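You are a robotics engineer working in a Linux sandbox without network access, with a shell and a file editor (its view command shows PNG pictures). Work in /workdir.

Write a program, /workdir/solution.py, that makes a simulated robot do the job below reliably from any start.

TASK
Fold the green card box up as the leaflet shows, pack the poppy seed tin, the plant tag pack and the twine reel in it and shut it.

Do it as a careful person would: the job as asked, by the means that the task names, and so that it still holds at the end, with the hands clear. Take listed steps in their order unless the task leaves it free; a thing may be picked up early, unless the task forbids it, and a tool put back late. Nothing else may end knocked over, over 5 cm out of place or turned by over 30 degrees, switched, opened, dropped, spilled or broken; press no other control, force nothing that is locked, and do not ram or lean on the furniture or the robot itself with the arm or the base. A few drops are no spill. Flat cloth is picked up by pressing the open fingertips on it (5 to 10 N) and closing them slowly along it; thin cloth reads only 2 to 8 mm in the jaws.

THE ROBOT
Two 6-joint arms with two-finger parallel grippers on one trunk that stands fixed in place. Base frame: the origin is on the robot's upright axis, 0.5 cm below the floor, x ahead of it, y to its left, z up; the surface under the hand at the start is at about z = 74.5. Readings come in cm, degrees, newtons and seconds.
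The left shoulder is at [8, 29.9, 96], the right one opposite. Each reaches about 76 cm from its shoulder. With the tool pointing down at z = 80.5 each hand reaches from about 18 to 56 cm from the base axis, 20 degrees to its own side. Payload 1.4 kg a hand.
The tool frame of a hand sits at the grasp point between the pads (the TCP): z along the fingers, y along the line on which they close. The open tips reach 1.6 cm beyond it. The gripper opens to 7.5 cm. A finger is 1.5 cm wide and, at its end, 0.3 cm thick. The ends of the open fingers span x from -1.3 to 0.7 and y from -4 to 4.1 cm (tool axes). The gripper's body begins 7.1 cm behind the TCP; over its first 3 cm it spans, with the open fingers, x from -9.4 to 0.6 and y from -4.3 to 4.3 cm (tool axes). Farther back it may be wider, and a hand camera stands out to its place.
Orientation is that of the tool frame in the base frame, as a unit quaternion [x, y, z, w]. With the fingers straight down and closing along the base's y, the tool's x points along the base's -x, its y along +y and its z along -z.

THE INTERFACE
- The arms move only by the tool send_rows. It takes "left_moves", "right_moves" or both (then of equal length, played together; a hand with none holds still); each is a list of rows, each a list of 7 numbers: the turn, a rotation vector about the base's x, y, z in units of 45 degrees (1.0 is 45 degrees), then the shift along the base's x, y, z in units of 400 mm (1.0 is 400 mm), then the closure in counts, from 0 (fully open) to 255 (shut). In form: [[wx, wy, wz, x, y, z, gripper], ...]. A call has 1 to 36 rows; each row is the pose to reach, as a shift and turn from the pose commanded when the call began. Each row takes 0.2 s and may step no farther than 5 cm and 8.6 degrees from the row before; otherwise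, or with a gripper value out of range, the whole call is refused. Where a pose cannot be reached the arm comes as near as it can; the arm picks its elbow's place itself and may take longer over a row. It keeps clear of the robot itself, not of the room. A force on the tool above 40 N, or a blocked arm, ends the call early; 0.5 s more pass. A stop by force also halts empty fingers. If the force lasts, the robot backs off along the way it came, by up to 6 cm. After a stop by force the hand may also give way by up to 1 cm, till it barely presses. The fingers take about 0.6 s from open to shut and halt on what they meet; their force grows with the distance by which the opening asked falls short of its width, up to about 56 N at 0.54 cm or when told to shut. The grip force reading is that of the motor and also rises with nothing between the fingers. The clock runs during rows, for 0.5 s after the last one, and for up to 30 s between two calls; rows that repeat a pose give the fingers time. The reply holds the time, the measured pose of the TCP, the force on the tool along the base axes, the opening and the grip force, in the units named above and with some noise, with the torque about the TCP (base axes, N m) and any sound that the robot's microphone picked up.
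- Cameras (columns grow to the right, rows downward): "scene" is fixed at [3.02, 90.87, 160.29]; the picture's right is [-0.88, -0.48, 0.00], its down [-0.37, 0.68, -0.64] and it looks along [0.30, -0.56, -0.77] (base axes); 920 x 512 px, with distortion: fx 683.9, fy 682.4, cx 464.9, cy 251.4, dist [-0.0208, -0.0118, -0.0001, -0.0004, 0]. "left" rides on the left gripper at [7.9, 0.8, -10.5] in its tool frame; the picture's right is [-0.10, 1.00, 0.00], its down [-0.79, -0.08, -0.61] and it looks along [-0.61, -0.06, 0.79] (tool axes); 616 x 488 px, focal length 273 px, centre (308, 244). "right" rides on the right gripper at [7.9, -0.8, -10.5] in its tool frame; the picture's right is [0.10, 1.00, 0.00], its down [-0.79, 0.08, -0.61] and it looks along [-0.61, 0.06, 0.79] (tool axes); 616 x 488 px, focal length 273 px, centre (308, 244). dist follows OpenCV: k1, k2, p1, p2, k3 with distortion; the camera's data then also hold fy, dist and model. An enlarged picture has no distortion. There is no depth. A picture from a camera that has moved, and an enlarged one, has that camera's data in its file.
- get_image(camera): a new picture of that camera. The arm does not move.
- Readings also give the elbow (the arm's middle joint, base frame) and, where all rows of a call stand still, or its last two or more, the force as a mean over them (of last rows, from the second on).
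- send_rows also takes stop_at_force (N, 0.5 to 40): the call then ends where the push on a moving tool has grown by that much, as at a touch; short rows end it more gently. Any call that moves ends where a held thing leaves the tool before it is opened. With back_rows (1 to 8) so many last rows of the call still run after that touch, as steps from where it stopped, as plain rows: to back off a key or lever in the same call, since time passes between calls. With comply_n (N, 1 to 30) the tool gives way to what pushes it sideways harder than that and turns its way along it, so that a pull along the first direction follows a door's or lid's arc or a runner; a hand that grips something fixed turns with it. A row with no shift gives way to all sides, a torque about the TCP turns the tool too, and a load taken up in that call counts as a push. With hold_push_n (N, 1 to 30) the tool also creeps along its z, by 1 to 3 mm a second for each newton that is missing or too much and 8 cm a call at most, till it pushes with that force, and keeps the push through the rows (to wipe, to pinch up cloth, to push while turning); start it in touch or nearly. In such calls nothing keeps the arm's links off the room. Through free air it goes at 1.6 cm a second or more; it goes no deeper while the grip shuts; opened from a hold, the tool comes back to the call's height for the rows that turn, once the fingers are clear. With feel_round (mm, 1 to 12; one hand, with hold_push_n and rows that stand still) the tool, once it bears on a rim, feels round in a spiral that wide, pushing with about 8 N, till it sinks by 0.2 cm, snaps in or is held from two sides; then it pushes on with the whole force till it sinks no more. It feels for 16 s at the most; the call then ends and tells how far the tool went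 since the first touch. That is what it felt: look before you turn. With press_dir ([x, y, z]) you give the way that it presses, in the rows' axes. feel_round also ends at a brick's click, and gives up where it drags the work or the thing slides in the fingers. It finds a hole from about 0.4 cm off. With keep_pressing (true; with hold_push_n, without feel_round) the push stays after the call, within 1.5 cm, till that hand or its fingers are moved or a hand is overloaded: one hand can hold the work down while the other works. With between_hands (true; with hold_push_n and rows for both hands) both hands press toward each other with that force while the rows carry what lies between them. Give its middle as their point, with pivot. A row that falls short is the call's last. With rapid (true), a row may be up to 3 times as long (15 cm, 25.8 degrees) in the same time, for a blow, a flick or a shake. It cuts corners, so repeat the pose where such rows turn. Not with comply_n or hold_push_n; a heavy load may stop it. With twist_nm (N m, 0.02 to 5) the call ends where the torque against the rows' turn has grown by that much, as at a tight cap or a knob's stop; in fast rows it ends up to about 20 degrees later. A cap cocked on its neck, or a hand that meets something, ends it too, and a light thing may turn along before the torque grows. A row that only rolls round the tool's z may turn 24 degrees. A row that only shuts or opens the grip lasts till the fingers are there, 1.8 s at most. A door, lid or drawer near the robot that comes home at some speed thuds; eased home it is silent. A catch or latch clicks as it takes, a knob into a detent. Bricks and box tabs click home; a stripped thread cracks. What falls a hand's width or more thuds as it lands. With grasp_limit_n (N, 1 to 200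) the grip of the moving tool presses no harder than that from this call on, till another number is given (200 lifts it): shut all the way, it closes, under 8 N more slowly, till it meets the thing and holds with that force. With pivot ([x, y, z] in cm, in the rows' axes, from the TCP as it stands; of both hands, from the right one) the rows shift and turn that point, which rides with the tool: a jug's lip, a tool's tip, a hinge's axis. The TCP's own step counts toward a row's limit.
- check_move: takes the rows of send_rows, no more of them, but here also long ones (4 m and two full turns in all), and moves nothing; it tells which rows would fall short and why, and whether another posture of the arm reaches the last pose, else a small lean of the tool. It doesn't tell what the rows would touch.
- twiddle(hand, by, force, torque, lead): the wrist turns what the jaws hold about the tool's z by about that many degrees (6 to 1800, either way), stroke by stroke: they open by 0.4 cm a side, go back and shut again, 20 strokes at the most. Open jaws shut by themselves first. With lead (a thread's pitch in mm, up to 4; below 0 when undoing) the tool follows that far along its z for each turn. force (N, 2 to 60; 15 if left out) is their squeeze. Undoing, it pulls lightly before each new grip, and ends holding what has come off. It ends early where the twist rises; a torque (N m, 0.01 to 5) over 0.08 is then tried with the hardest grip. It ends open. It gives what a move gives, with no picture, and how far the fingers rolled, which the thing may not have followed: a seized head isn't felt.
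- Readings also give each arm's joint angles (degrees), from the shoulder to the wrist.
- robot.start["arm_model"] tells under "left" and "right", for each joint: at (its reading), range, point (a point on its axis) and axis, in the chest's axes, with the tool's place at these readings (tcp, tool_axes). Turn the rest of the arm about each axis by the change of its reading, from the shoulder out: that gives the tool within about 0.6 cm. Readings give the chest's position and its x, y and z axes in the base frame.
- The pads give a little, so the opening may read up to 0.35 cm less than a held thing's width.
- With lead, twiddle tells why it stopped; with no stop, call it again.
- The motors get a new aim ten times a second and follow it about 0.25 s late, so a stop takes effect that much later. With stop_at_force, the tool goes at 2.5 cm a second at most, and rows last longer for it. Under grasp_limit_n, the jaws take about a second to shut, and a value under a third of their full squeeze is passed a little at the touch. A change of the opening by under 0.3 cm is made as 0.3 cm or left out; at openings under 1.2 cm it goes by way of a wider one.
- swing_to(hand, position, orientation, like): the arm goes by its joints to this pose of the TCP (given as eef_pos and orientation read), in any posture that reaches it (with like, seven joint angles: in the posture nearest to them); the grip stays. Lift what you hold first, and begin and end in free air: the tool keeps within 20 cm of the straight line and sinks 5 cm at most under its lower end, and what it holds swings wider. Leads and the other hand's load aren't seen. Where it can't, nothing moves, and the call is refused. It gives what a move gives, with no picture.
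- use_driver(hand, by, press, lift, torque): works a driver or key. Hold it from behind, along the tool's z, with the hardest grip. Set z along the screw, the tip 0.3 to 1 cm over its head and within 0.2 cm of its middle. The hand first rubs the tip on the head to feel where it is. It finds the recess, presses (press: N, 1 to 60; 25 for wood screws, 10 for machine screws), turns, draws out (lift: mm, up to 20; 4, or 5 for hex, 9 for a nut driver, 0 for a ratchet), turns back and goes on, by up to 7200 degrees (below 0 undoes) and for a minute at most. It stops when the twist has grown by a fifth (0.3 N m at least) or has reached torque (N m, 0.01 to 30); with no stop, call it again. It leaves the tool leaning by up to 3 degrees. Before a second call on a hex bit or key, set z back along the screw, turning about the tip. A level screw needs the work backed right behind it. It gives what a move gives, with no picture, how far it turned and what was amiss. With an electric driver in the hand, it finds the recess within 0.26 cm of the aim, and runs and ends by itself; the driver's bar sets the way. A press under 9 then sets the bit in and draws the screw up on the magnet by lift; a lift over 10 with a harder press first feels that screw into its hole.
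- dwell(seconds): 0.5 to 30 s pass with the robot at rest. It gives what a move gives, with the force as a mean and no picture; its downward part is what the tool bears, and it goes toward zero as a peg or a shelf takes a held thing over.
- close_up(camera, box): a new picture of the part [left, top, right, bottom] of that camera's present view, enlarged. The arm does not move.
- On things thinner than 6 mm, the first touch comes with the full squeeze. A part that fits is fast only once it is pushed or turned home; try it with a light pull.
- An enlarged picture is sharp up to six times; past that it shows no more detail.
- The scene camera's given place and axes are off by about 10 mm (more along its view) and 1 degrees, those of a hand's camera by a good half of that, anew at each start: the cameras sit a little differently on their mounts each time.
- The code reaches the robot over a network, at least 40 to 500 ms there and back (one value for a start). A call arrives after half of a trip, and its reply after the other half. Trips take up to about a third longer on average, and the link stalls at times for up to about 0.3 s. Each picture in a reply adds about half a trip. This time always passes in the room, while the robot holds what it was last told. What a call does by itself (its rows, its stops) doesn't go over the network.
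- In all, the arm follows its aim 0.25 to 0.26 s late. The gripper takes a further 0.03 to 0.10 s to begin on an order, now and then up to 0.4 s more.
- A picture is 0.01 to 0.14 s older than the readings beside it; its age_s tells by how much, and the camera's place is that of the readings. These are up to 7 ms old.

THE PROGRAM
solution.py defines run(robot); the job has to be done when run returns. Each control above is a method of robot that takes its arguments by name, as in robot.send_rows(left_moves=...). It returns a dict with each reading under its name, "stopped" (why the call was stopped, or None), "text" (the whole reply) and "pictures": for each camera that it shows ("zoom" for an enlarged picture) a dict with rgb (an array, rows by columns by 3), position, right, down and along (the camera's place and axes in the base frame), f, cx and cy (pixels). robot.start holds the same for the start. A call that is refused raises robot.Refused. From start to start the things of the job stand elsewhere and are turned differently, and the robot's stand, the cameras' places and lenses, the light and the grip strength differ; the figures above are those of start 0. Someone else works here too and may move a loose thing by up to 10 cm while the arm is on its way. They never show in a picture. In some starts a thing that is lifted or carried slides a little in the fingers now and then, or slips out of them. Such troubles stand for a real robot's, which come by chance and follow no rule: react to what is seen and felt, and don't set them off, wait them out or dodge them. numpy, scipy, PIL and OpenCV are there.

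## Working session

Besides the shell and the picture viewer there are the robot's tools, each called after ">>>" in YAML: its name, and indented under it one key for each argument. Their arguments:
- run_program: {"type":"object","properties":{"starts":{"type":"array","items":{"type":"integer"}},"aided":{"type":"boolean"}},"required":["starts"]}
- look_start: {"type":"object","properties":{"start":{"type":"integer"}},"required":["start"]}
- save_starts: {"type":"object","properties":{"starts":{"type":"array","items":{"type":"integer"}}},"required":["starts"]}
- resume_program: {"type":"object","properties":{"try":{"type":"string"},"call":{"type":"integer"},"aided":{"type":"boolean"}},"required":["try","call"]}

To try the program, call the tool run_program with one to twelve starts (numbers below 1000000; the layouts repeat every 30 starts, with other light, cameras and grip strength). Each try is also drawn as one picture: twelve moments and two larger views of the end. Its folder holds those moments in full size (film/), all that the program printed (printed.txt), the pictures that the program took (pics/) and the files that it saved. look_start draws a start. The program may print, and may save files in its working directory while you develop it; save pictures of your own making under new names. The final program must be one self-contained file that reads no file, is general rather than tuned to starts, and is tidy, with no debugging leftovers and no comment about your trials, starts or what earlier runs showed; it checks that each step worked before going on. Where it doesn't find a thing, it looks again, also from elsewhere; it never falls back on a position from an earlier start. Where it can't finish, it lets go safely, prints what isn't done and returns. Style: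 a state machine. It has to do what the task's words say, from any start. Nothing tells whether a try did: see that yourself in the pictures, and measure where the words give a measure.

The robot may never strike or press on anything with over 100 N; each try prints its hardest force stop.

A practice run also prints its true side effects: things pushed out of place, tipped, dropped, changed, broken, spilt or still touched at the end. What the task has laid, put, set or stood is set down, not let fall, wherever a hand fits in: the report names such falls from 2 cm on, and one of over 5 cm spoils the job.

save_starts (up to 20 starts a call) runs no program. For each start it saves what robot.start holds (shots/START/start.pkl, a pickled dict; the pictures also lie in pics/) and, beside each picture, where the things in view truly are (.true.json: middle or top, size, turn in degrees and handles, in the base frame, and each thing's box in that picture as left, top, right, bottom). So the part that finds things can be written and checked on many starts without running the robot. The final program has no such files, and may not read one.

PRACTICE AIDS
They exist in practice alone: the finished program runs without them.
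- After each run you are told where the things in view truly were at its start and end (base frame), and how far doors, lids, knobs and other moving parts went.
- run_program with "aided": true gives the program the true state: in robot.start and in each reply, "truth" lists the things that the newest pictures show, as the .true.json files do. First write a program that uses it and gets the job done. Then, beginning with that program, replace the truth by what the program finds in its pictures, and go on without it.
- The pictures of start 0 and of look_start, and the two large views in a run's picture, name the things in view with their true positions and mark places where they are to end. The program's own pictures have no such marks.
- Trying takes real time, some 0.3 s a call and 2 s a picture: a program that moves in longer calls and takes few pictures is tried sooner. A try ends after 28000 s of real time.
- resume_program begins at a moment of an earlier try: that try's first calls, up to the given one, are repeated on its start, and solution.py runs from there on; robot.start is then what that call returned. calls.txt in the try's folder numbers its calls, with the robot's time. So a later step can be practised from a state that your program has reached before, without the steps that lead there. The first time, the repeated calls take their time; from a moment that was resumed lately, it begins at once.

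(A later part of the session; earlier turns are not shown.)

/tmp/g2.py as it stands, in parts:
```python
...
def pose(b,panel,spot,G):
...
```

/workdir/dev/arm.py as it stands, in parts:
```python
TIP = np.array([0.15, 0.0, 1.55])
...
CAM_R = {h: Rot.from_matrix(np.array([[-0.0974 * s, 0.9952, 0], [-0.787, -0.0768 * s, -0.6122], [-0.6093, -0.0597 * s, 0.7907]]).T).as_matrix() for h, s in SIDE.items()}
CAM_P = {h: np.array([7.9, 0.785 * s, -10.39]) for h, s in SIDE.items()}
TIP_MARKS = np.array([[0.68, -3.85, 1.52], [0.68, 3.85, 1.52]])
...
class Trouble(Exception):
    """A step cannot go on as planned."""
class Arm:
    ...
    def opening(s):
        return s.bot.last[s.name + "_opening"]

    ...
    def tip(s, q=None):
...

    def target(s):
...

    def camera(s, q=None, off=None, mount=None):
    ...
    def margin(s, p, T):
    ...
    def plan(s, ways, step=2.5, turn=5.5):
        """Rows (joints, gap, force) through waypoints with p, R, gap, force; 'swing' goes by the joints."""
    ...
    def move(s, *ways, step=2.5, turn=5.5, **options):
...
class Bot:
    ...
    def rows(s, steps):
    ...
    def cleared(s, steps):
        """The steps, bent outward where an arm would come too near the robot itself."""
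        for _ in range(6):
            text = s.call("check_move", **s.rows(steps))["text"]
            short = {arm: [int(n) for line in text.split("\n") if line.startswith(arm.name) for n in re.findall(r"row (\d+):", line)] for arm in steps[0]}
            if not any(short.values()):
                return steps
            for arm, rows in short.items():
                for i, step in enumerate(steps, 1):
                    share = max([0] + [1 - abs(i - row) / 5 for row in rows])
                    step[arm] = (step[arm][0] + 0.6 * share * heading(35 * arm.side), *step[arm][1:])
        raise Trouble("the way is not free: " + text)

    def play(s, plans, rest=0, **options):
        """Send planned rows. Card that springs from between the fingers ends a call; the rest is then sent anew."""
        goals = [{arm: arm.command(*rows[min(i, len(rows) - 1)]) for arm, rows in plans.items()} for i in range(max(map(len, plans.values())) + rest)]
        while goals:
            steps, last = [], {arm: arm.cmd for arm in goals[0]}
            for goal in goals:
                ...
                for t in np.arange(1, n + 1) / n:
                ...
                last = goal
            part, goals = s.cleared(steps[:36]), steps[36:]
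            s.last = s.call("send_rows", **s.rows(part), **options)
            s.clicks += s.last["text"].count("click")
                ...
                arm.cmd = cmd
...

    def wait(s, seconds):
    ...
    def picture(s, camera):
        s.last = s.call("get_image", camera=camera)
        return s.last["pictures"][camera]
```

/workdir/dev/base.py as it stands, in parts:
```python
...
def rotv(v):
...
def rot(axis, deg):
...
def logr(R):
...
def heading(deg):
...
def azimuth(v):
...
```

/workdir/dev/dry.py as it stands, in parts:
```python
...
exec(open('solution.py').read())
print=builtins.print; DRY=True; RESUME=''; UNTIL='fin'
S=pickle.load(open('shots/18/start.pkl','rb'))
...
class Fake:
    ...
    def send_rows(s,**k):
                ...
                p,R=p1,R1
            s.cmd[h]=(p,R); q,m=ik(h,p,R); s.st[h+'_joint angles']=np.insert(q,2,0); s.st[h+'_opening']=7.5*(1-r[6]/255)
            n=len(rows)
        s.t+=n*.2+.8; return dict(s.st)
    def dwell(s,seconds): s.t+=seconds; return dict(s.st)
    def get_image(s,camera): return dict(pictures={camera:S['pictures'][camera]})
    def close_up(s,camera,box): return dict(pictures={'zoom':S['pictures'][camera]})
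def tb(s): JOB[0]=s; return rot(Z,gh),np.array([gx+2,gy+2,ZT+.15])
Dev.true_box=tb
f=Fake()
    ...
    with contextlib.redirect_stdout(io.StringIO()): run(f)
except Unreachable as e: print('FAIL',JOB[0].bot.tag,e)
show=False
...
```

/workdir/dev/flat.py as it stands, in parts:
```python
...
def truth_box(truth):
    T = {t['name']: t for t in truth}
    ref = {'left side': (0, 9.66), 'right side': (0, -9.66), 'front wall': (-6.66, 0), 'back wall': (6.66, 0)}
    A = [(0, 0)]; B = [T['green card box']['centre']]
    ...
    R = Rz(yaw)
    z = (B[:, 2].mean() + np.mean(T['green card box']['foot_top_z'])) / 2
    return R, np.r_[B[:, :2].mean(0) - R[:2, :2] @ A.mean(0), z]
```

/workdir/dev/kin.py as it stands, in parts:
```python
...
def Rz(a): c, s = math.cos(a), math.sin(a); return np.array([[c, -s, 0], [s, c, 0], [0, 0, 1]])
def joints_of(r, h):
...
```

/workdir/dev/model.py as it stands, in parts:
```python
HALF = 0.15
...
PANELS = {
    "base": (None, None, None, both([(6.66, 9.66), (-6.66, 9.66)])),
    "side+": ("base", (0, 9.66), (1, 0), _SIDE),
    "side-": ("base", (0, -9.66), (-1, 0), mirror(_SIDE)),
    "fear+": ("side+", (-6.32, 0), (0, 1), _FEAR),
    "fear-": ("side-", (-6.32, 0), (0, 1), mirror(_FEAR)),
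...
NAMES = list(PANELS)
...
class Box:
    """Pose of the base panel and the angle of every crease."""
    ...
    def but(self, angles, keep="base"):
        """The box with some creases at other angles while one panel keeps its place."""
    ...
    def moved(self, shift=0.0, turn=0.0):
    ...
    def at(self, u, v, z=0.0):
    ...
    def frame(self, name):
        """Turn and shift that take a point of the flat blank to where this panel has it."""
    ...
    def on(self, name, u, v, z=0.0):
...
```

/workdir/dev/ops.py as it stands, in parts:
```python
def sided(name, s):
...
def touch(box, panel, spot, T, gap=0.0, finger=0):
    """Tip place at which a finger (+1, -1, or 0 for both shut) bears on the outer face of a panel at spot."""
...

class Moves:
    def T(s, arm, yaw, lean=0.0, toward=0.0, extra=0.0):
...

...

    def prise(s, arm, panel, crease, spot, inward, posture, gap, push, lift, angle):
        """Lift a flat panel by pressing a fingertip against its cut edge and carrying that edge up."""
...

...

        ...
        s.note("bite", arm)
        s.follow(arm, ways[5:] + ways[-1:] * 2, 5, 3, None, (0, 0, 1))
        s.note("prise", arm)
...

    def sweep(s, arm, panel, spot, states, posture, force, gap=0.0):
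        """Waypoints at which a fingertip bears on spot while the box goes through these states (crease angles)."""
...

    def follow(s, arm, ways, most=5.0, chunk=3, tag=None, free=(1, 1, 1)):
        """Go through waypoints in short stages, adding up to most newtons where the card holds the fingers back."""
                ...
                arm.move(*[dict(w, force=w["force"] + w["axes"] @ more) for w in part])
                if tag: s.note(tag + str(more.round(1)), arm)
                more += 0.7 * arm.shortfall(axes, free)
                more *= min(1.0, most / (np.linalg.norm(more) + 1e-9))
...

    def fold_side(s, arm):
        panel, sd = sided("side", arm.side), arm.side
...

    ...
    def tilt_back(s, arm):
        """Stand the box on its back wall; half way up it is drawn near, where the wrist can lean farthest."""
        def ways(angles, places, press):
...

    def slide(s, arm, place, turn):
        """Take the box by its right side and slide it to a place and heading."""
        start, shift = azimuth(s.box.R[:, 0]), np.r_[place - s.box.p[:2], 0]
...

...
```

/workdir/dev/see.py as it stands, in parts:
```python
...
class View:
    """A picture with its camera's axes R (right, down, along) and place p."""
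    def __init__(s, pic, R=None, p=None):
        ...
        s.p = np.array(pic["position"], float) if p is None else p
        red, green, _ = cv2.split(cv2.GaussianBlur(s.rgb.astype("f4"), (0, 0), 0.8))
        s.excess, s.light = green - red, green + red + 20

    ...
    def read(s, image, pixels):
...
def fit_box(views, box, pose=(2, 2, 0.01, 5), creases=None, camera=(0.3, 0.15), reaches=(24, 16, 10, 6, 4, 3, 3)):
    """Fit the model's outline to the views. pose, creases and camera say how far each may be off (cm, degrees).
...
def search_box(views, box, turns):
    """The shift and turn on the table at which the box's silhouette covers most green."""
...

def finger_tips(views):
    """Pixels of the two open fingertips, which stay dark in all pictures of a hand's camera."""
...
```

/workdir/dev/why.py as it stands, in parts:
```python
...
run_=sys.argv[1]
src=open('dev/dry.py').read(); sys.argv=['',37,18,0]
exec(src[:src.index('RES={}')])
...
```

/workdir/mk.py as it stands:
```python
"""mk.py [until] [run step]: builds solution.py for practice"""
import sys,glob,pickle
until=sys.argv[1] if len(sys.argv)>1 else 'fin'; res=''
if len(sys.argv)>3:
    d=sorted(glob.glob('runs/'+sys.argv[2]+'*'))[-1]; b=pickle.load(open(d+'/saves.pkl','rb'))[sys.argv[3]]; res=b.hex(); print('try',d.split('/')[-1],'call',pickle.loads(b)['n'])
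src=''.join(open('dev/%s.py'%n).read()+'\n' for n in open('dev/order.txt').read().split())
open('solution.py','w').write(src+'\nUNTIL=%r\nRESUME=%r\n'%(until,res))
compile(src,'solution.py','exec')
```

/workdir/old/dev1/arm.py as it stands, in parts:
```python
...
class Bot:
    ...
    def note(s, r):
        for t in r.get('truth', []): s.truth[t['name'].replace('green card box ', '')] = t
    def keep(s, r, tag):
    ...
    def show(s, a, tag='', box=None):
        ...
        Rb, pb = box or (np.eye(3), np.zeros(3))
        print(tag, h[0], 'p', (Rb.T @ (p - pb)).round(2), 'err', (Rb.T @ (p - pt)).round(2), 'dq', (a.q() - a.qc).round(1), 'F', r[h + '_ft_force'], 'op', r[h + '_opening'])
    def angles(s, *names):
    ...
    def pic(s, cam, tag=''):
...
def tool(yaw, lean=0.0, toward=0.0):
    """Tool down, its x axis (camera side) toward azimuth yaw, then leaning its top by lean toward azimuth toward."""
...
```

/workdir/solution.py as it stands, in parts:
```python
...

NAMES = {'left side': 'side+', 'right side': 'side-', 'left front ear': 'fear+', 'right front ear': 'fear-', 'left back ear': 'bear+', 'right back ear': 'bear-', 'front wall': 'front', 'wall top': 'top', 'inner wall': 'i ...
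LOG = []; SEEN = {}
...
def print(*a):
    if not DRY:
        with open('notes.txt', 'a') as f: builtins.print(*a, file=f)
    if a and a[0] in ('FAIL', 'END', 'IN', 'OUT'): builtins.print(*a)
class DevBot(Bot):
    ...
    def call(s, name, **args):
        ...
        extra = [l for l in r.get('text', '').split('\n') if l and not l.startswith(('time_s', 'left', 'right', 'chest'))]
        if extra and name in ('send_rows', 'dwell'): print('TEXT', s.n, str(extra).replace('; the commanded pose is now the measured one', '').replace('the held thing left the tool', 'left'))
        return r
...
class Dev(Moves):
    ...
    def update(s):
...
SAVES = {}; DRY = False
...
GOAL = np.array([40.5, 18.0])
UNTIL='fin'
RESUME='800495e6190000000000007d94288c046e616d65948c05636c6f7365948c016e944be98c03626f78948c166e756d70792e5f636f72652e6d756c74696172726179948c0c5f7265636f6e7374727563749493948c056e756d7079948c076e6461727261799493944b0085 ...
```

```bash
cd /workdir && python3 - <<'EOF'
a=open('dev/arm.py').read()
a=a.replace('''[int(n) for line in text.split("\\n") if line.startswith(arm.name) for n in re.findall(r"row (\\d+):", line)]''','''[int(n) for rows in re.findall(arm.name + r" hand would fall short: row ([\\d, ]*\\d)", text) for n in rows.split(",")]''')
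open('dev/arm.py','w').write(a)

s=open('dev/see.py').read()
s=s.replace('''        red, green, _ = cv2.split(cv2.GaussianBlur(s.rgb''','''        if "dist" in pic:
            lens, plain = (np.array([[s.f, 0, s.centre[0]], [0, fy, s.centre[1]], [0, 0, 1]]) for fy in (pic["fy"], s.f))
            s.rgb = cv2.undistort(np.ascontiguousarray(s.rgb), lens, np.array(pic["dist"], float), None, plain)
        red, green, _ = cv2.split(cv2.GaussianBlur(s.rgb''')
s=s.replace('''def finger_tips(views):''','''def locate_box(views, box, pose, camera, loose):
    """The box as the views show it; loose gives the angles to try for creases that may stand anywhere."""
    creases = {name: 30 if name in loose else 3 if box.angles[name] else 0.01 for name in NAMES}
    starts = [box] + [box.but({name: angle}) for name, angles in loose.items() for angle in angles]

    def best(fits):
        return max(fits, key=lambda fit: fit[2].sum() - 0.25 * fit[3].sum())
    fit = best([fit_box(views, start, pose, creases, camera) for start in starts])
    if fit[2].sum() < 0.4 * fit[3].sum() and pose[0] > 1:
        fit = best([fit, fit_box(views, search_box(views, box, range(-180, 180, 10)), pose, creases, camera)])
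    fit[0].angles.update({name: 0.0 for name in NAMES if creases[name] < 1})
    return fit[0], fit[2].sum(), fit[3].sum()


def finger_tips(views):''')
open('dev/see.py','w').write(s)

o=open('dev/ops.py').read()
head=o[:o.index('class Moves:')]
mid=o[o.index('    def prise(s'):o.index('    def fold_side(s')]
mid=mid.replace('chunk=3, tag=None, free','chunk=3, free').replace("                if tag: s.note(tag + str(more.round(1)), arm)\n","").replace("5, 3, None, (0, 0, 1))","5, 3, (0, 0, 1))")
new=head+'''NO_FORCE = np.zeros(3)
SIGHT = np.array([-0.28, 0.0, 0.96])


class Moves:
    """Ways of the hands about the box."""

    def __init__(s, bot):
        s.bot, s.box, s.holder, s.calibrated = bot, None, None, False

    def other(s, arm):
        return s.bot.left if arm is s.bot.right else s.bot.right

    def leaning(s, arm, extra):
        """A lean of the hand toward its shoulder."""
        return rot(heading(azimuth([6 - s.box.p[0], 30 * arm.side - s.box.p[1]]) + 90), extra)

    def T(s, arm, yaw, lean=0.0, toward=0.0, extra=0.0):
        """A hand posture in the box's frame, mirrored for the right arm."""
        return s.leaning(arm, extra) @ s.box.R @ tool(yaw * arm.side, lean, toward * arm.side)

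    def within_reach(s, arm, make, most=35):
        """The waypoints make(extra) for the least extra lean that brings them all within reach."""
        for extra in range(0, most, 4):
            ways = make(extra)
            if min(arm.margin(w["p"], w["R"]) for w in ways) > 6:
                return ways
        raise Trouble(f"the {arm.name} hand cannot reach {np.round(ways[0]['p'])}")

    def above(s, p, height):
        return np.array([p[0], p[1], max(p[2], s.box.p[2] + height)])

    def over(s, arm, p, R):
        """The place above p that is clear of the box, drawn in toward the shoulder as far as reach asks."""
        height = max(9.0, 2 + max(s.box.on(name, *corner)[2] for name in PANELS for corner in PANELS[name][3]) - s.box.p[2])
        places = [s.above(p, height) + heading(azimuth([6 - p[0], 30 * arm.side - p[1]])) * d for d in np.arange(0, 8, 0.5)]
        return next((place for place in places if arm.margin(place, R) > 4), places[0])

    def travel(s, arm, way):
        """Waypoints that rise clear of the box, swing over and come down to way."""
        p, R = arm.target()
        return [dict(p=s.over(arm, p, R), force=NO_FORCE), dict(p=s.over(arm, way["p"], way["R"]), R=way["R"], gap=way.get("gap", 0), swing=True), way]

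    def aim(s, arm, target, facing=125, lean=22, distance=42):
        """Bring the hand to where its camera looks past the fingers at target."""
        def make(extra):
            T = s.leaning(arm, extra) @ tool(facing * arm.side, lean, facing * arm.side)
            return [dict(p=target + T @ (TIP - CAM_P[arm.name] - distance * SIGHT), R=T, gap=7.5)]
        way, = s.within_reach(arm, make)
        if np.linalg.norm(way["p"] - arm.target()[0]) > 2:
            arm.move(*s.travel(arm, way), rest=1, step=3.5, turn=7)

    def aside(s, arm):
        s.let_go(arm)
        s.aim(arm, s.box.p, 118, 42, 48)

    def look(s, arm, loose=None):
        """Bring the model of the box up to date with the cameras of the free hands."""
        s.aim(arm, s.box.p)
        arms = [arm] if s.holder else [arm, s.other(arm)]
        for idle in arms[1:]:
            s.aside(idle)
        s.see(arms, (0.2, 0.2, 0.01, 1) if s.holder else (2, 2, 0.01 if s.calibrated else 1, 5), loose)

    def see(s, arms, pose, loose=None):
        box, fitting, sought = locate_box([arm.view() for arm in arms], s.box, pose, (0.3, 0.15) if s.calibrated else (3, 0.7), loose or {})
        if fitting < max(25, 0.2 * sought):
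            raise Trouble("the box is not to be seen")
        s.box = box

    def hold(s, arm, u, v, posture, force, brace=(0, 0), gap=0.0):
        """Press the base on to the table with the fingertips."""
        s.let_go(arm)
        s.aside(s.other(arm))
        p = s.box.at(u, arm.side * v, HALF + 0.15 + gap / 2 * math.sin(math.radians(posture[1])))
        way, = s.within_reach(arm, lambda extra: [dict(p=p, R=s.T(arm, *posture, extra), gap=gap)])
        arm.move(*s.travel(arm, dict(way, p=p + 1.2 * Z)), dict(way, n=2), dict(force=-force * Z, n=2), dict(force=s.box.R @ [*brace, -force]))
        s.holder = arm

    def let_go(s, arm):
        if s.holder is arm:
            s.holder = None
            arm.move(dict(force=NO_FORCE, n=2), dict(p=arm.target()[0] + 2 * Z, n=2))

    def drag(s, arms, place, turn):
        """Slide the flat blank under the fingertips to a place; two hands also turn it."""
        shift, strokes = np.r_[place - s.box.p[:2], 0], {}
        steps = np.linspace(0, 1, 3 + int(np.linalg.norm(shift) + abs(turn) / 7))
        for arm in arms:
            places = [s.box.p + 0.3 * Z + shift * t + 7.5 * (len(arms) - 1) * heading(90 * arm.side + turn * (t - 0.5)) for t in steps]
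            strokes[arm] = s.within_reach(arm, lambda extra: [dict(p=p, R=s.leaning(arm, extra) @ tool(180, 15, 90 * arm.side)) for p in places], 50)
        s.bot.play({arm: arm.plan([*s.travel(arm, dict(ways[0], p=ways[0]["p"] + 2 * Z)), dict(p=ways[0]["p"] - (0.3 if s.calibrated else 1.2) * Z, n=6)])
                    for arm, ways in strokes.items()})
        for arm, ways in strokes.items():
            down, ahead = (arm.tip()[0] - ways[0]["p"]) * Z, heading(azimuth(ways[-1]["p"] - ways[0]["p"]))
            strokes[arm] = [dict(w, p=w["p"] + down, force=3 * ahead - 4 * Z) for w in ways]
            s.note("drag", arm)
        s.bot.play({arm: arm.plan(ways) for arm, ways in strokes.items()}, rest=1)
        s.bot.play({arm: arm.plan([dict(p=arm.tip()[0], force=NO_FORCE, n=2), dict(p=arm.tip()[0] + 3 * Z, n=3)]) for arm in arms})
        s.box = s.box.moved(shift, turn)

'''+mid+'''    def prise_side(s, arm):
        panel = sided("side", arm.side)
        s.prise(arm, panel, panel, (0, 14.39 * arm.side), (0, -arm.side), (180, 12, 90), 4.0, 11, 4.5, 40)
        s.look(arm, {panel: (14,)})

    def fold_side(s, arm):
        panel, sd = sided("side", arm.side), arm.side
        first = s.sweep(arm, panel, (0, 13.2 * sd), np.linspace(20, 65, 8), (180, 40, 90), 3)
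        ways = s.sweep(arm, panel, (0, 12.7 * sd), np.linspace(20, 142, 19), (180, 40, 90), 3.5)
        start = dict(p=s.box.at(0, 15.6 * sd, 0.6), R=ways[0]["R"], gap=0)
        under = [dict(p=s.box.at(0, 15.4 * sd, 0), force=-Z, n=2), dict(p=s.box.at(0, 13.9 * sd, 0), force=-s.box.R[:, 1] * sd * 3, n=3)]
        arm.move(*s.travel(arm, start), *under)
        s.follow(arm, first, 5, 2)
        s.note("first", arm)
        arm.move(dict(ways[0], n=4, force=NO_FORCE))
        s.follow(arm, ways[1:] + ways[-1:] * 6)
        s.note("over", arm)
        s.bot.wait(4.0)
        arm.move(*[dict(w, force=NO_FORCE) for w in ways[:4:-2]])
        s.box = s.box.but({panel: 82})
        s.look(arm, {panel: (10, 35, 60)})

    def fold_front_ear(s, arm):
        panel = sided("fear", arm.side)

        def spot(th):
            return -11.0, arm.side * np.interp(th, [0, 70], [10.5, 11.5])

        def posture(th):
            return np.interp(th, [0, 45], [180, 222]), np.interp(th, [30, 75, 105], [12, 20, 10]), np.interp(th, [0, 70], [90, 155])
        s.fold_ear(arm, panel, s.sweep(arm, panel, spot, np.linspace(-15, 115, 14), posture, 0.7, 3.0), 7, 72)

    def fold_back_ear(s, arm):
        panel = sided("bear", arm.side)
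        s.fold_ear(arm, panel, s.sweep(arm, panel, (10.0, arm.side * 12.0), np.linspace(-20, 140, 17), (180, 6, 90), 0.7), 8, 81)

    def fold_ear(s, arm, panel, ways, back_to, rest):
        arm.move(*s.travel(arm, dict(ways[0], force=NO_FORCE, box=s.box)))
        s.follow(arm, ways[1:] + ways[-1:] * 2, 1, 3)
        s.note("ear", arm)
        s.bot.wait(3.0)
        arm.move(*[dict(w, force=NO_FORCE) for w in ways[back_to:][::-1]])
        s.box = s.box.but({panel: rest})
        s.look(arm, {panel: (5, 30, 55)})

    def carried(s, panel, spot, T, boxes, **more):
        """Waypoints of a hand that has pinched a panel at spot, as the box goes through these states."""
        grip = s.box.frame(panel)[0].T @ T
        return [dict(p=box.on(panel, *spot), R=box.frame(panel)[0] @ grip, box=box, axes=box.frame(panel)[0], **more) for box in boxes]

    def pinch(s, arm, way, gap, via=()):
        """Come in from above, or along the fingers by way of other postures, and shut them on the card."""
        first, *more = [dict(p=w["p"] - 4.2 * w["R"][:, 2], R=w["R"], gap=gap) for w in via] or [dict(p=way["p"] + 4 * Z, R=way["R"], gap=gap)]
        s.aside(s.other(arm))
        arm.move(*s.travel(arm, first), *more, dict(p=way["p"], n=4), dict(gap=0, n=5), rest=2)
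        s.note("pinch", arm)
        if not 0.08 < arm.opening() < 0.7:
            raise Trouble("the fingers have not got hold of the card")

    def unpinch(s, arm, gap, out=Z):
        arm.move(dict(force=NO_FORCE), dict(gap=gap, n=4), dict(p=arm.target()[0] + 4 * out, n=3))

    def tilt_front(s, arm):
        """Break the front crease by tipping the box over it while the front wall stays on the table."""
        panel = sided("side", arm.side)
        T = rot(s.box.R[:, 0], arm.side * (s.box.angles[panel] - 90)) @ s.T(arm, 180, 18, 0)
        flat = s.box.but({"front": 0})
        ways = s.carried(panel, (-4.2, 11.2 * arm.side), T, [flat.but({"front": th}, "front") for th in np.linspace(0, 52, 12)], force=-4 * Z)
        s.pinch(arm, ways[0], 2.5)
        arm.move(*ways)
        s.note("tilt", arm)
        s.bot.wait(3.0)
        arm.move(*ways[::-1])
        s.unpinch(arm, 2.5)
        s.box = s.box.but({"front": 23})
        s.look(arm, {"front": (5,)})

    def roll_front(s, arm):
        sd = arm.side
        spot = (-15.3, 5.3 * sd)

        def make(extra):
            T, ways = s.T(arm, 90, 33, 90, extra), []
            finger = np.sign(T[:, 1] @ s.box.R[:, 0])
            for turn in np.arange(20, 271, 10.0):
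                bend = max(np.interp(turn, [20, 50], [0, 10]), turn - 90)
                top = min(0.85 * bend, 90)
                box = s.box.but({"front": turn - bend, "top": top, "inner": bend - top})
                pad = touch(box, "inner", spot, T, 0, finger)
                reach = (s.box.R.T @ (pad - s.box.p))[0] + 6.81
                gap = 0.0 if turn < 90 else float(np.clip(reach + np.interp(turn, [180, 220], [1.0, 0]), 0, 7.5))
                normal = box.frame("inner")[0][:, 2]
                force = normal * np.interp(turn, [90, 120], [2, 4])
                if turn > 180:
                    force = -np.interp(turn, [190, 230, 270], [4.5, 5, 6]) * Z + s.box.R[:, 0] * 2
                ways.append(dict(p=s.above(pad - T[:, 1] * finger * gap / 2, 0.3), R=T, gap=gap, force=force, box=box, n=1 + (turn > 180), axes=box.frame("inner")[0]))
            return ways
        ways = s.within_reach(arm, make)
        start = dict(ways[0], p=ways[0]["p"] - s.box.R[:, 0] * 1.0, force=NO_FORCE, box=s.box)
        arm.move(*s.travel(arm, start), grasp_limit_n=14)
        s.follow(arm, ways[:8], 4, 3)
        s.holder.move(dict(p=s.holder.target()[0] + s.box.R[:, 1] * sd * 1.1, gap=4.5, n=6), rest=3, grasp_limit_n=5)
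        s.note("clamp", s.holder)
        s.follow(arm, ways[8:17], 4, 3)
        s.holder.move(dict(p=s.holder.target()[0] + s.box.R[:, 1] * -sd * 0.5, gap=6.4, n=3), rest=1, grasp_limit_n=200)
        arm.move(*ways[17:23], rest=1)
        s.note("roll", arm)
        arm.move(dict(force=-9 * Z, n=2), rest=1)
        s.note("low", arm)
        arm.move(dict(p=s.box.at(-6.3, spot[1], 0.6), force=-3 * Z, gap=0, n=6), rest=5, grasp_limit_n=200)
        s.note("squeeze", arm)
        arm.move(dict(gap=0), rest=3, grasp_limit_n=9)
        arm.move(dict(gap=3.0, force=NO_FORCE, n=4), grasp_limit_n=200)
        s.box = s.box.but({"front": 90, "top": 80, "inner": 100, "side+": 89, "side-": 89, "fear+": 90, "fear-": 90})
        s.look(arm)

    def lock_front(s, arm):
        T = s.T(arm, 90, 38, 160)
        p = s.box.at(-5.85, 3.0 * arm.side, 4.9) - T @ [-0.4, -0.75 * np.sign(T[:, 1] @ s.box.R[:, 0]), -2.6]
        arm.move(*s.travel(arm, dict(p=p + 1.5 * Z, R=T, gap=0)), dict(p=p, n=2))
        for force in (8, 16, 24):
            if force < 20 or s.bot.clicks < 2:
                arm.move(dict(force=s.box.R @ [-0.2 * force, 0, -force], n=2), rest=1)
                s.note("press", arm)
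        s.bot.wait(3.0)
        arm.move(dict(force=NO_FORCE, n=2), dict(p=p + 2 * Z, n=2))
        s.box = s.box.but({"top": 88, "inner": 92})

    def tilt_back(s, arm):
        """Stand the box on its back wall; half way up it is drawn near, where the wrist can lean farthest."""
        def ways(angles, places, press):
            steps = np.linspace(0, 1, 2 + int(abs(angles[1] - angles[0]) / 4 + abs(places[1] - places[0])))
            boxes = [flat.but({"back": np.interp(t, (0, 1), angles)}, "back").moved(X * (np.interp(t, (0, 1), places) - x) + Z * 0.4 * (not press)) for t in steps]
            return s.carried(sided("side", arm.side), (2.5, 12.2 * arm.side), s.T(arm, 180, 51, 180), boxes, force=-press * Z)
        x, flat = s.box.p[0], s.box.but({"back": 0})
        start, stand = ways((0, 52), (x, x), 3), [w for w in ways((32, 89), (28.5, 28.5), 4) if arm.margin(w["p"], w["R"]) > 4]
        s.pinch(arm, start[0], 2.5)
        arm.move(*start, *ways((52, 28), (x, x), 0), *ways((28, 32), (x, 28.5), 0))
        arm.move(*stand, rest=1)
        s.bot.wait(6.0)
        s.note("tilt", arm)
        arm.move(*stand[:3:-1], *ways((45, 45), (28.5, 37), 0), *ways((45, 0), (37, 37), 0))
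        s.box = s.box.moved(X * (37 - x)).but({"back": 36, "lid": 0.5})
        s.unpinch(arm, 2.5)
        s.look(arm, {"back": (5, 20, 50)})

    def slide(s, arm, place, turn):
        """Take the box by its right side and slide it to a place and heading."""
        start, shift = azimuth(s.box.R[:, 0]), np.r_[place - s.box.p[:2], 0]
        if np.linalg.norm(shift) < 1 and abs(turn - start) < 3:
            return
        steps = np.linspace(0, 1, 2 + int(max(abs(turn - start) / 5, np.linalg.norm(shift))))
        boxes = [s.box.moved(shift * t, (turn - start) * t) for t in steps]
        ways = s.within_reach(arm, lambda extra: s.carried("side-", (0, -12.2), s.T(arm, 180, 0, 0, extra), boxes))
        s.pinch(arm, ways[0], 2.5)
        arm.move(*ways, rest=1)
        s.box = boxes[-1]
        s.unpinch(arm, 2.5)
        s.look(arm)

    def fold_flap(s, arm, panel, spot, facing, last, sink=0.0, swivel=0.0):
        """Pinch a flap of the raised lid and turn it far over, while the box bears on the table."""
        out = np.cross(Z, [*PANELS[panel][2], 0])
        grip, back = np.array([np.cross(out, facing * Z), facing * Z, -out]).T, s.box.angles["back"]

        def way(th):
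            t = (th - 30) / 117
            box = s.box.moved(turn=swivel * t).but({"back": back - sink * t}).but({"back": back, panel: th}, "back")
            return dict(p=box.on(panel, *spot), R=box.frame(panel)[0] @ grip, box=box)
        ways = [way(th) for th in np.linspace(30, last, 26)]
        ways = [w for w in ways if arm.margin(w["p"], w["R"]) > 3]
        via = s.carried(panel, spot, s.box.frame(panel)[0] @ grip, [s.box.but({panel: th}) for th in (90, 70, 50, 30)])
        s.pinch(arm, ways[0], 6.5, via)
        arm.move(*[dict(w, force=-Z) for w in ways])
        s.note("over %d" % len(ways), arm)
        s.bot.wait(15.0)
        arm.move(*ways[:13:-1])
        s.box = s.box.moved(turn=swivel / 2).but({panel: 0.65 * (last - 5)})
        arm.move(*s.carried(panel, spot, s.box.frame(panel)[0] @ grip, [s.box]))
        s.unpinch(arm, 3.0, -arm.target()[1][:, 2])
        s.look(arm, {panel: (10, 35, 60, 85)})

    def pack(s, arm, foot, width, across, slot):
        """Carry a thing from its foot point to a slot of the box; across is the heading of its width, None if it is round."""
        places = foot + 0.45 * Z, s.box.at(*slot, HALF + 0.45)

        def make(extra):
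            homes = [azimuth([6 - p[0], 30 * arm.side - p[1]]) for p in places]
            yaws = homes if across is None else [across + 90 * arm.side, azimuth(s.box.R[:, 0]) + 90 * arm.side]
            return [dict(p=p + up * Z, R=tool(yaw, extra, yaw)) for up in (0, 7) for p, yaw in zip(places, yaws)]
        take, put, lifted, over = s.within_reach(arm, make, 46)
        arm.move(*s.travel(arm, dict(take, p=take["p"] - 4.5 * take["R"][:, 2], gap=7.5)), rest=1)
        arm.view()
        arm.move(dict(take, n=5, gap=min(7.5, width + 2.5)), rest=1)
        arm.move(dict(gap=0, n=3), rest=4, grasp_limit_n=12)
        s.note("grip", arm)
        arm.move(lifted, dict(over, swing=True), dict(put, p=put["p"] + 1.5 * Z, n=5), dict(put, force=-2 * Z, n=4), rest=1, step=1.5)
        s.note("put", arm)
        arm.move(dict(gap=width + 0.7, force=NO_FORCE, n=3), rest=2, grasp_limit_n=200)
        arm.move(over)
        arm.view()

    def shut(s, arm, v=4.0):
        holder = s.other(arm)
        T = s.T(holder, 125, 55, 125)
        p = s.box.at(-6.2, holder.side * 7.5, 4.85) - T @ [0.45, 0, -0.6]
        holder.move(*s.travel(holder, dict(p=p + 1.5 * Z, R=T, gap=0)), dict(p=p, n=3), dict(force=-18 * Z, n=3))
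        s.holder, spot = holder, (20.7, v * arm.side)

        def way(back, lid, tuck=None, lean=0.0, gap=7.5):
            box = s.box.but({"back": back, "lid": lid, "tuck": tuck or s.box.angles["tuck"]})
            far = box.on("lid", *spot, -HALF) if lid else box.on("lid", 23.71, spot[1]) + s.box.R @ [HALF, 0, -3.4]
            if tuck:
                span = s.box.R.T @ (far - box.on("tuck", 26.5, spot[1], -HALF))
                lean, gap = math.degrees(math.atan2(span[2], span[0])), np.linalg.norm(span)
            T = s.T(arm, 90, lean, 180)
            normal = box.frame("lid")[0][:, 2]
            return dict(p=far - T[:, 1] * np.sign(T[:, 1] @ s.box.R[:, 0]) * gap / 2, R=T, gap=gap, box=box, axes=tool(0) if lid > 61 else box.frame("lid")[0],
                        force=s.box.R @ [-0.7, 0, -2.3] if lid > 61 else normal * 2.3 if lid else -s.box.R[:, 0] * back / 70)
        ways = [way(b, 0, lean=np.interp(b, [30, 70], [10, 0])) for b in np.linspace(s.box.angles["back"], 90, 12)] + [way(90, th) for th in np.arange(4, 49, 4.0)]
        arm.move(*s.travel(arm, dict(ways[0], p=ways[0]["p"] + s.box.R[:, 0] * 1.5, force=NO_FORCE)))
        s.follow(arm, ways[:12], 2, 4)
        s.note("up", arm)
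        s.follow(arm, ways[12:], 2, 5)
        s.note("half", arm)
        arm.move(dict(way(90, 47, 120), n=8), rest=1)
        s.follow(arm, [way(90, 48, 120)], 3, 1)
        s.note("corner", arm)
        s.let_go(holder)
        holder.move(dict(p=s.box.at(-7, -19, 7.5), R=s.T(holder, 90, 52, 90)))
        s.box = s.box.but({"back": 89, "lid": 42, "tuck": 140, "bear+": 89, "bear-": 89})
        s.aim(holder, s.box.p, 115, 40, 36)
        s.see([holder], (1.5, 1.5, 0.01, 5), {"lid": (), "tuck": ()})
        for th in (57, 66, 75):
            s.follow(arm, [way(90, th + d, 120) for d in (-6, -3, 0)], 3, 3, (0, 0, 1))
            s.note("down", arm)
        arm.move(*[way(90, 76 + 5 * t, lean=43 * (1 - t), gap=3.1 + 2.9 * t) for t in np.linspace(0, 1, 9)])
        s.note("open", arm)
        s.box = s.box.but({"back": 88, "lid": 82, "tuck": 92})
        s.see([holder], (1.5, 1.5, 0.01, 5), {"lid": ()})
        arm.move(*[way(90, th, gap=6) for th in np.linspace(80, 90, 8)], dict(force=-10 * Z, n=4), rest=8)
        s.note("home", arm)
        arm.move(*[way(90, th, gap=6) for th in np.linspace(90, 76, 8)], rest=3)
        s.note("out", arm)
        s.box = s.box.but({"back": 88, "lid": 94, "tuck": 85})
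        s.see([holder], (1.5, 1.5, 0.01, 5), {"lid": (80,)})
'''
open('dev/ops.py','w').write(new)
EOF
cat > dev/cal.py <<'EOF'
CALIBRATION_POSES = [((4, 8, 9), (180, 40, 90)), ((-3, 2, 8), (130, 15, 150)), ((4, -2, 9), (215, 12, 215)), ((0, 12, 8), (180, 0, 90))]


def calibrate(sightings, box):
    """Set the arms' joint offsets and camera mounts from sightings of the flat blank; returns the blank and the misfit.

    A sighting holds the joint angles, the view as fitted to the blank, and the point it fixes best, in the camera's axes."""
    tips = {arm: finger_tips([view for _, view, _ in seen]) for arm, seen in sightings.items()}

    def misfit(x):
        turn, out = rot(Z, x[24]), []
        for arm, y in zip(sightings, (x[:12], x[12:24])):
            out += [y[:6] / 1.2, y[6:9] / 0.5, y[9:] / 0.6]
            for q, view, ahead in sightings[arm]:
                R, p = arm.camera(q, y[:6], y[6:])
                out += [np.degrees(logr(turn @ view.R @ R.T)) / 0.3,
                        (x[25:] + turn @ (view.p + view.R @ ahead - box.p) - p - R @ ahead) / (0.1 + 0.004 * np.linalg.norm(ahead))]
            d = (TIP_MARKS - CAM_P[arm.name] - y[9:]) @ (rotv(np.radians(y[6:9])) @ CAM_R[arm.name])
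            out.append((d[:, :2] / d[:, 2:] * view.f + view.centre + 0.5 - tips[arm]).ravel() / 0.5)
        return np.concatenate(out)
    fit = least_squares(misfit, np.r_[np.zeros(25), box.p], loss="soft_l1", f_scale=2.5)
    for arm, y in zip(sightings, (fit.x[:12], fit.x[12:24])):
        arm.off, arm.mount = y[:6], y[6:]
    return box.moved(fit.x[25:] - box.p, fit.x[24]), np.mean(fit.fun ** 2)


EOF
cat > dev/job.py <<'EOF'
SLOTS = {"poppy seed tin": (2.2, -4.0), "plant tag pack": (-2.3, 0.6), "twine reel": (2.2, 4.8)}


class Job(Dev):
    """The states of the job. Each does one step, checks it and returns the state to go on with."""

    def __init__(s, bot):
        super().__init__(bot)
        s.left, s.right = bot.arms
        s.work_y = s.tray_y = None
        s.packed = []

    def find_blank(s):
        views = [View(s.bot.picture(camera)) for camera in ("scene", "left", "right")]
        s.box = search_box(views, Box(np.eye(3), np.array([0, 0, 74.5])), range(-180, 180, 10))
        s.look(s.left)
        return s.find_tray

    def find_tray(s):
        s.aim(s.right, s.box.p - 27 * Y, 110, 5, 38)
        s.right.view()
        s.tray_y = s.true_tray()
        s.work_y = max(s.tray_y + 23, min(13, s.box.p[1] + 1.5))
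        return s.place_blank

    def place_blank(s):
        turn, place = -azimuth(s.box.R[:, 0]), np.array([42.5, s.work_y])
        if abs(turn) > 35:
            place = np.array([38, s.tray_y + 25.5])
        off = np.linalg.norm((place - s.box.p[:2]) * [1, 0.6])
        if s.calibrated and off < 0.6 and abs(turn) < 2:
            return s.right_side
        if not s.calibrated and off < 2 and abs(turn) < 8:
            return s.calibrate
        if np.linalg.norm(s.box.p[:2] - [6, -30]) > 67 and off > 2:
            s.aside(s.right)
            s.drag([s.left], place, 0)
        else:
            s.drag([s.left, s.right], place, np.clip(turn, -40, 40))
        s.aside(s.right)
        s.look(s.left)
        return s.place_blank

    def calibrate(s):
        sightings = {arm: [] for arm in s.bot.arms}

        def sight(arm, near):
            _, (view,), fitting, sought = fit_box([arm.view()], s.box, (0.001,) * 4, None, (3, 2), (40, 30, 20, 12, 8, 5, 3, 3, 3))
            print('sight', arm.name, fitting.sum(), sought.sum())
            if fitting.sum() > max(30, 0.3 * sought.sum()):
                sightings[arm].append((arm.q(), view, 14 * Z if near else view.R.T @ (s.box.p - view.p)))
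        for arm in s.bot.arms:
            s.aim(arm, s.box.p)
            sight(arm, False)
            for (u, v, z), posture in CALIBRATION_POSES:
                inward = heading(azimuth([6 - s.box.p[0], 30 * arm.side - s.box.p[1]]))
                way, = s.within_reach(arm, lambda extra: [dict(p=s.box.at(u, v * arm.side, z) + inward * extra / 4, R=s.T(arm, *posture, extra), gap=7.5)], 46)
                arm.move(*s.travel(arm, way), rest=1)
                sight(arm, True)
            s.aside(arm)
            sight(arm, False)
        if min(map(len, sightings.values())) < 4:
            return s.find_blank
        s.box, misfit = calibrate(sightings, s.box)
        s.calibrated = misfit < 4
        s.calnote(misfit)
        s.look(s.left)
        return s.place_blank

    def side(s, arm):
        """Raise a side's edge from the table and fold the side up; tells whether it stands."""
        panel = sided("side", arm.side)
        for _ in range(4):
            if s.box.angles[panel] < 9:
                s.prise_side(arm)
        if s.box.angles[panel] >= 9:
            s.fold_side(arm)
        return s.box.angles[panel] > 70

    def right_side(s):
        s.hold(s.left, 1.5, 3, (160, 26, 97), 24, (0, -5))
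        return s.left_side if s.side(s.right) else s.right_side

    def left_side(s):
        s.hold(s.right, 1.5, 2.5, (170, 32, 96), 24, (0, 5))
        return s.left_front_ear if s.side(s.left) else s.left_side

    def left_front_ear(s):
        if not s.holder:
            s.hold(s.right, 1.5, 2.5, (170, 32, 96), 24, (0, 5))
        s.fold_front_ear(s.left)
        return s.right_front_ear if s.box.angles["fear+"] > 55 else s.left_front_ear

    def right_front_ear(s):
        s.hold(s.left, 2.0, 4.0, (168, 24, 82), 27, (-7, 0))
        s.fold_front_ear(s.right)
        return s.front_crease if s.box.angles["fear-"] > 55 else s.right_front_ear

    def front_crease(s):
        s.let_go(s.left)
        s.tilt_front(s.left)
        return s.front_wall if s.box.angles["front"] > 15 else s.front_crease

    def front_wall(s):
        s.hold(s.left, 4.5, 8.3, (173, 7, 263), 22, (-3, 0), 7.5)
        s.bot.clicks = 0
        s.roll_front(s.right)
        return s.front_tabs

    def front_tabs(s):
        s.lock_front(s.right)
        s.aside(s.right)
        s.let_go(s.left)
        s.look(s.left)
        return s.left_back_ear if s.bot.clicks >= 2 or DRY else s.front_tabs

    def left_back_ear(s):
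        s.slide(s.left, (38, s.box.p[1]), 0)
        s.hold(s.right, -2.5, 4, (180, 28, 90), 10)
        s.fold_back_ear(s.left)
        return s.right_back_ear if s.box.angles["bear+"] > 65 else s.left_back_ear

    def right_back_ear(s):
        s.hold(s.left, -2.5, 4, (180, 28, 90), 10)
        s.fold_back_ear(s.right)
        return s.back_wall if s.box.angles["bear-"] > 65 else s.right_back_ear

    def back_wall(s):
        s.let_go(s.left)
        s.tilt_back(s.left)
        return s.right_wing if s.box.angles["back"] > 25 else s.back_wall

    def right_wing(s):
        s.slide(s.left, (36, 20.7), -42)
        s.fold_flap(s.left, "wing-", (19.8, -11.2), 1, 163)
        return s.left_wing if s.box.angles["wing-"] > 70 else s.right_wing

    def left_wing(s):
        s.slide(s.left, (34, 20.8), 27)
        s.fold_flap(s.left, "wing+", (19.8, 11.2), -1, 160, 0, -27)
        return s.tuck if s.box.angles["wing+"] > 70 else s.left_wing

    def tuck(s):
        s.slide(s.left, (35, 21.5), 92)
        s.fold_flap(s.left, "tuck", (25.5, 5.5), -1, 130, 23)
        return s.goods if s.box.angles["tuck"] > 55 else s.tuck

    def goods(s):
        s.slide(s.left, (37.5, max(16.5, s.tray_y + 20)), 0)
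        s.aside(s.left)
        for name, slot in SLOTS.items():
            s.aim(s.right, np.array([s.true_thing("plant tag pack")[0][0] if name != 'twine reel' else 42, s.tray_y, s.box.p[2]]), 110, 5, 38)
            s.right.view()
            s.pack(s.right, *s.true_thing(name), slot)
            s.look(s.right)
        return s.lid

    def lid(s):
        s.shut(s.left)
        return s.finish

    def finish(s):
        s.aside(s.left)
        s.look(s.right)
EOF
cat > dev/aid.py <<'EOF'
import pickle, builtins, time
TRUE = {'left side': 'side+', 'right side': 'side-', 'left front ear': 'fear+', 'right front ear': 'fear-', 'left back ear': 'bear+', 'right back ear': 'bear-', 'front wall': 'front', 'wall top': 'top', 'inner wall': 'inner', 'back wall': 'back', 'lid': 'lid', 'left lid wing': 'wing+', 'right lid wing': 'wing-', 'lid flap': 'tuck', 'tuck': 'tuck'}
LOG = []; SEEN = {}; SAVES = {}; LOOKS = []; DRY = False
def print(*a):
    if not DRY:
        with open('notes.txt', 'a') as f: builtins.print(*a, file=f)
    if a and a[0] in ('FAIL', 'END'): builtins.print(*a)
def truth_box(truth):
    T = {t['name']: t for t in truth}
    if 'green card box' not in T: return None
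    ref = {'left side': (0, 9.66), 'right side': (0, -9.66), 'front wall': (-6.66, 0), 'back wall': (6.66, 0)}
    A = [(0, 0)]; B = [T['green card box']['centre']]
    for k, v in ref.items():
        if 'green card box ' + k in T: A.append(v); B.append(T['green card box ' + k]['pivot'])
    A = np.array(A, float); B = np.array(B); a = A - A.mean(0); b = B[:, :2] - B[:, :2].mean(0)
    yaw = math.atan2((a[:, 0] * b[:, 1] - a[:, 1] * b[:, 0]).sum(), (a * b).sum()) if len(A) > 2 else math.radians(T['green card box']['yaw'] + 90)
    z = (B[:, 2].mean() + np.mean(T['green card box']['foot_top_z'])) / 2
    return Box(Rz(yaw), np.r_[B[:, :2].mean(0) - Rz(yaw)[:2, :2] @ A.mean(0), z], {**dict.fromkeys(PANELS, 0.), **{TRUE[t['name'][15:]]: t['now'] for t in truth if t['name'][15:] in TRUE}})
class DevBot(Bot):
    n = 0; truth = []; tag = ''; npic = 0
    def call(s, name, **args):
        r = Bot.call(s, name, **args); s.n += 1
        if name == 'check_move':
            if 'short' in r['text']: print('CHECK', s.n, r['text'][:230])
            return r
        if r.get('truth'): s.truth = list({**{t['name']: t for t in s.truth}, **{t['name']: t for t in r['truth']}}.values())
        s.npic += name == 'get_image'
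        LOG.append((s.n, name, s.tag, {k: v for k, v in r.items() if k != 'pictures'}, {c: {a: b for a, b in p.items() if a != 'rgb'} for c, p in (r.get('pictures') or {}).items()} if name == 'get_image' else {},
                    {a.name: dict(q=joints_of(r, a.name) if a.name + '_joint angles' in r else a.q(), aim=a.aim, off=a.off, mount=a.mount, gap=a.gap) for a in s.arms}))
        extra = [l for l in r.get('text', '').split('\n') if l and not l.startswith(('time_s', 'left_', 'right_', 'chest'))]
        if extra and name in ('send_rows', 'dwell'): print('TEXT', s.n, str(extra).replace('; the commanded pose is now the measured one', '').replace('the held thing left the tool', 'left'))
        return r
    def angles(s):
        return {TRUE.get(t['name'][15:], t['name']): t['now'] for t in s.truth if 'now' in t}
class Dev(Moves):
    shift = (np.eye(3), np.zeros(3))
    def note(s, tag, arm):
        if DRY: return
        p = s.box.R.T @ (arm.tip()[0] - s.box.p); e = s.box.R.T @ (arm.tip()[0] - arm.target()[0]); r = s.bot.last
        b = [t for t in s.bot.truth if t['name'] == 'green card box']
        now = {k: round(v) for k, v in s.bot.angles().items()}
        if b: now['box'] = (*b[0]['centre'][:2], b[0]['yaw'] + 90, b[0]['tilt'])
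        ch = ['%s %s' % kv for kv in now.items() if SEEN.get(kv[0], 0) != kv[1]]; SEEN.update(now)
        print(s.bot.n, tag, arm.name[0], p.round(1), 'e', e.round(1), 'F', np.round(r[arm.name + '_ft_force']).astype(int), 'g', r[arm.name + '_opening'], *ch)
    def calnote(s, misfit):
        t = truth_box(s.bot.truth)
        if t: s.shift = s.box.R @ t.R.T, s.box.p - t.p
        print('CAL', round(misfit, 2), s.shift[1].round(2), round(azimuth(s.shift[0][:, 0]), 1), [np.r_[a.off, a.mount].round(1) for a in s.bot.arms])
    def see(s, arms, pose, loose=None):
        if DRY:
            s.box = s.box.but({k: v[0] for k, v in (loose or {}).items() if v == (14,)}); return
        prior, t0 = s.box, time.time()
        views = [a.view() for a in arms]
        box, good, n = locate_box(views, s.box, pose, (0.3, 0.15) if s.calibrated else (3, 0.7), loose or {})
        t = truth_box(s.bot.truth); msg = ''
        if t:
            t = Box(s.shift[0] @ t.R, t.p + s.shift[1], t.angles)
            msg = 'err %s %.1f %s' % ((box.p - t.p).round(2), azimuth((box.R @ t.R.T)[:, 0]), ' '.join('%s %.0f/%.0f' % (k, box.angles[k], t.angles[k]) for k in NAMES if k in (loose or {}) or abs(box.angles[k] - t.angles[k]) > 4))
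        LOOKS.append(dict(tag=s.bot.tag, npic=s.bot.npic, cams=[(v.R, v.p, v.f) for v in views], prior=vars(prior), true=t and vars(t), pose=pose, loose=loose, cal=s.calibrated))
        print(s.bot.n, 'LOOK', len(LOOKS) - 1, '%d/%d' % (good, n), box.p.round(1), round(azimuth(box.R[:, 0])), msg or {k: round(box.angles[k]) for k in loose or {}})
        if CHEAT and s.calibrated:
            s.box = Box(t.R, np.r_[t.p[:2], s.box.p[2]], {k: (v or .01) if box.angles[k] else 0. for k, v in t.angles.items()})
        else:
            if good < max(25, 0.2 * n): raise Trouble("the box is not to be seen")
            s.box = box
    def true_thing(s, name):
        t = [t for t in s.bot.truth if t['name'] == name]
        t = t[0] if t else dict(centre=[{'t': 57, 'po': 41, 'pl': 49}[name[:1 + (name[0] == 'p')]], s.tray_y, 0], size=[3.5 if 'tag' in name else 5] * 2, yaw=-90, foot_top_z=[s.box.p[2] + .25, 0])
        return np.r_[t['centre'][:2], t['foot_top_z'][0]] + s.shift[1], min(t['size'][:2]), t['yaw'] + 90 if 'tag' in name else None
    def true_tray(s):
        return np.median([s.true_thing(n)[0][1] for n in SLOTS])
    def save(s, name, k):
        st = dict(name=name, n=s.bot.n, clicks=s.bot.clicks, box=s.box and vars(s.box), holder=s.holder and s.holder.name, extra={k: v for k, v in vars(s).items() if k not in ('bot', 'box', 'holder', 'left', 'right')},
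                  arms={a.name: {k: v for k, v in vars(a).items() if k != 'bot'} for a in s.bot.arms}, truth=s.bot.truth, last={k: v for k, v in s.bot.last.items() if k != 'pictures'})
        SAVES[name + (str(k) if k > 1 else '')] = pickle.dumps(st); s.bot.tag = name; print('==', name, k, s.bot.n, 't', s.bot.last.get('time_s'))
    def load(s, st):
        s.box = Box(**st['box']); s.bot.n = st['n']; s.bot.clicks = st['clicks']; s.bot.truth = st['truth']; vars(s).update(st['extra']); s.holder = st['holder'] and getattr(s, st['holder'])
        for a in s.bot.arms: vars(a).update(st['arms'][a.name])
def run(robot):
    np.set_printoptions(suppress=True, linewidth=200)
    if RESUME:
        st = pickle.loads(bytes.fromhex(RESUME)); robot.start = {**st['last'], **robot.start}
        s = Job(DevBot(robot)); s.load(st); state = getattr(s, st['name'])
    else:
        s = Job(DevBot(robot)); s.bot.truth = robot.start.get('truth', []); state = s.find_blank
    if DRY: state = DRY(s)
    tries = {}
    try:
        while state:
            name = state.__name__; tries[name] = tries.get(name, 0) + 1
            s.save(name, tries[name])
            if name == UNTIL: break
            if tries[name] > (12 if name == 'place_blank' else 3): raise Trouble('tries')
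            state = state()
    except Trouble as e:
        if DRY: raise
        print('FAIL', s.bot.tag, repr(e))
    finally:
        if not DRY:
            for n, d in (('log', LOG), ('saves', SAVES), ('looks', LOOKS)): pickle.dump(d, open(n + '.pkl', 'wb'))
EOF
echo "base kin model see arm ops cal aid job" > dev/order.txt
python3 - <<'EOF'
d=open('dev/dry.py').read()
d=d.replace("print=builtins.print; DRY=True;","print=builtins.print;")
d=d.replace('''def tb(s): JOB[0]=s; return rot(Z,gh),np.array([gx+2,gy+2,ZT+.15])
Dev.true_box=tb''','''def DRY(s):
    JOB[0]=s; s.box=Box(rot(Z,gh+12),np.array([gx+2,gy+2,ZT+.15])); s.calibrated=True; s.tray_y=gy-23; s.bot.tag='place'
    s.look(s.left); s.drag(s.bot.arms,GOAL,-12); s.aside(s.right); s.look(s.left); return s.right_side''')
d=d.replace("except Unreachable","except Trouble").replace("    def dwell(s,seconds)","    def check_move(s,**k): return dict(text='')\n    def dwell(s,seconds)").replace("return dict(pictures={camera:S['pictures'][camera]})","return dict(s.st,pictures={camera:S['pictures'][camera]})")
open('dev/dry.py','w').write(d)
EOF
python3 mk.py && time python3 dev/dry.py 42.5 21 0 | cut -c1-330; python3 - <<'EOF'
import pickle
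L=pickle.load(open('runs/064_start15/log.pkl','rb'))
print([list(l[3]) for l in L if l[1]=='get_image'][0])
EOF
```

```text
FAIL left_side the left hand cannot reach [21. 47. 83.]
place ikl 13.7 ikr 5.9 -far -4.8 r.finger/side- 0.1 r.finger/fear- 0.1 r.finger/front 0.3 r.body/table 1.7 r.body/goods -0.7 r.cam/goods 2.0
right_side ikl 14.8 -far 4.9 ikr 12.6 r.finger/side- 0.1 r.finger/goods -0.3 r.body/goods 1.6
left_side ikl 48.2 -far 5.7
time 89
['stopped', 'text', 'taken', 'truth']
real	0m3.630s
user	0m3.668s
sys	0m0.068s
```

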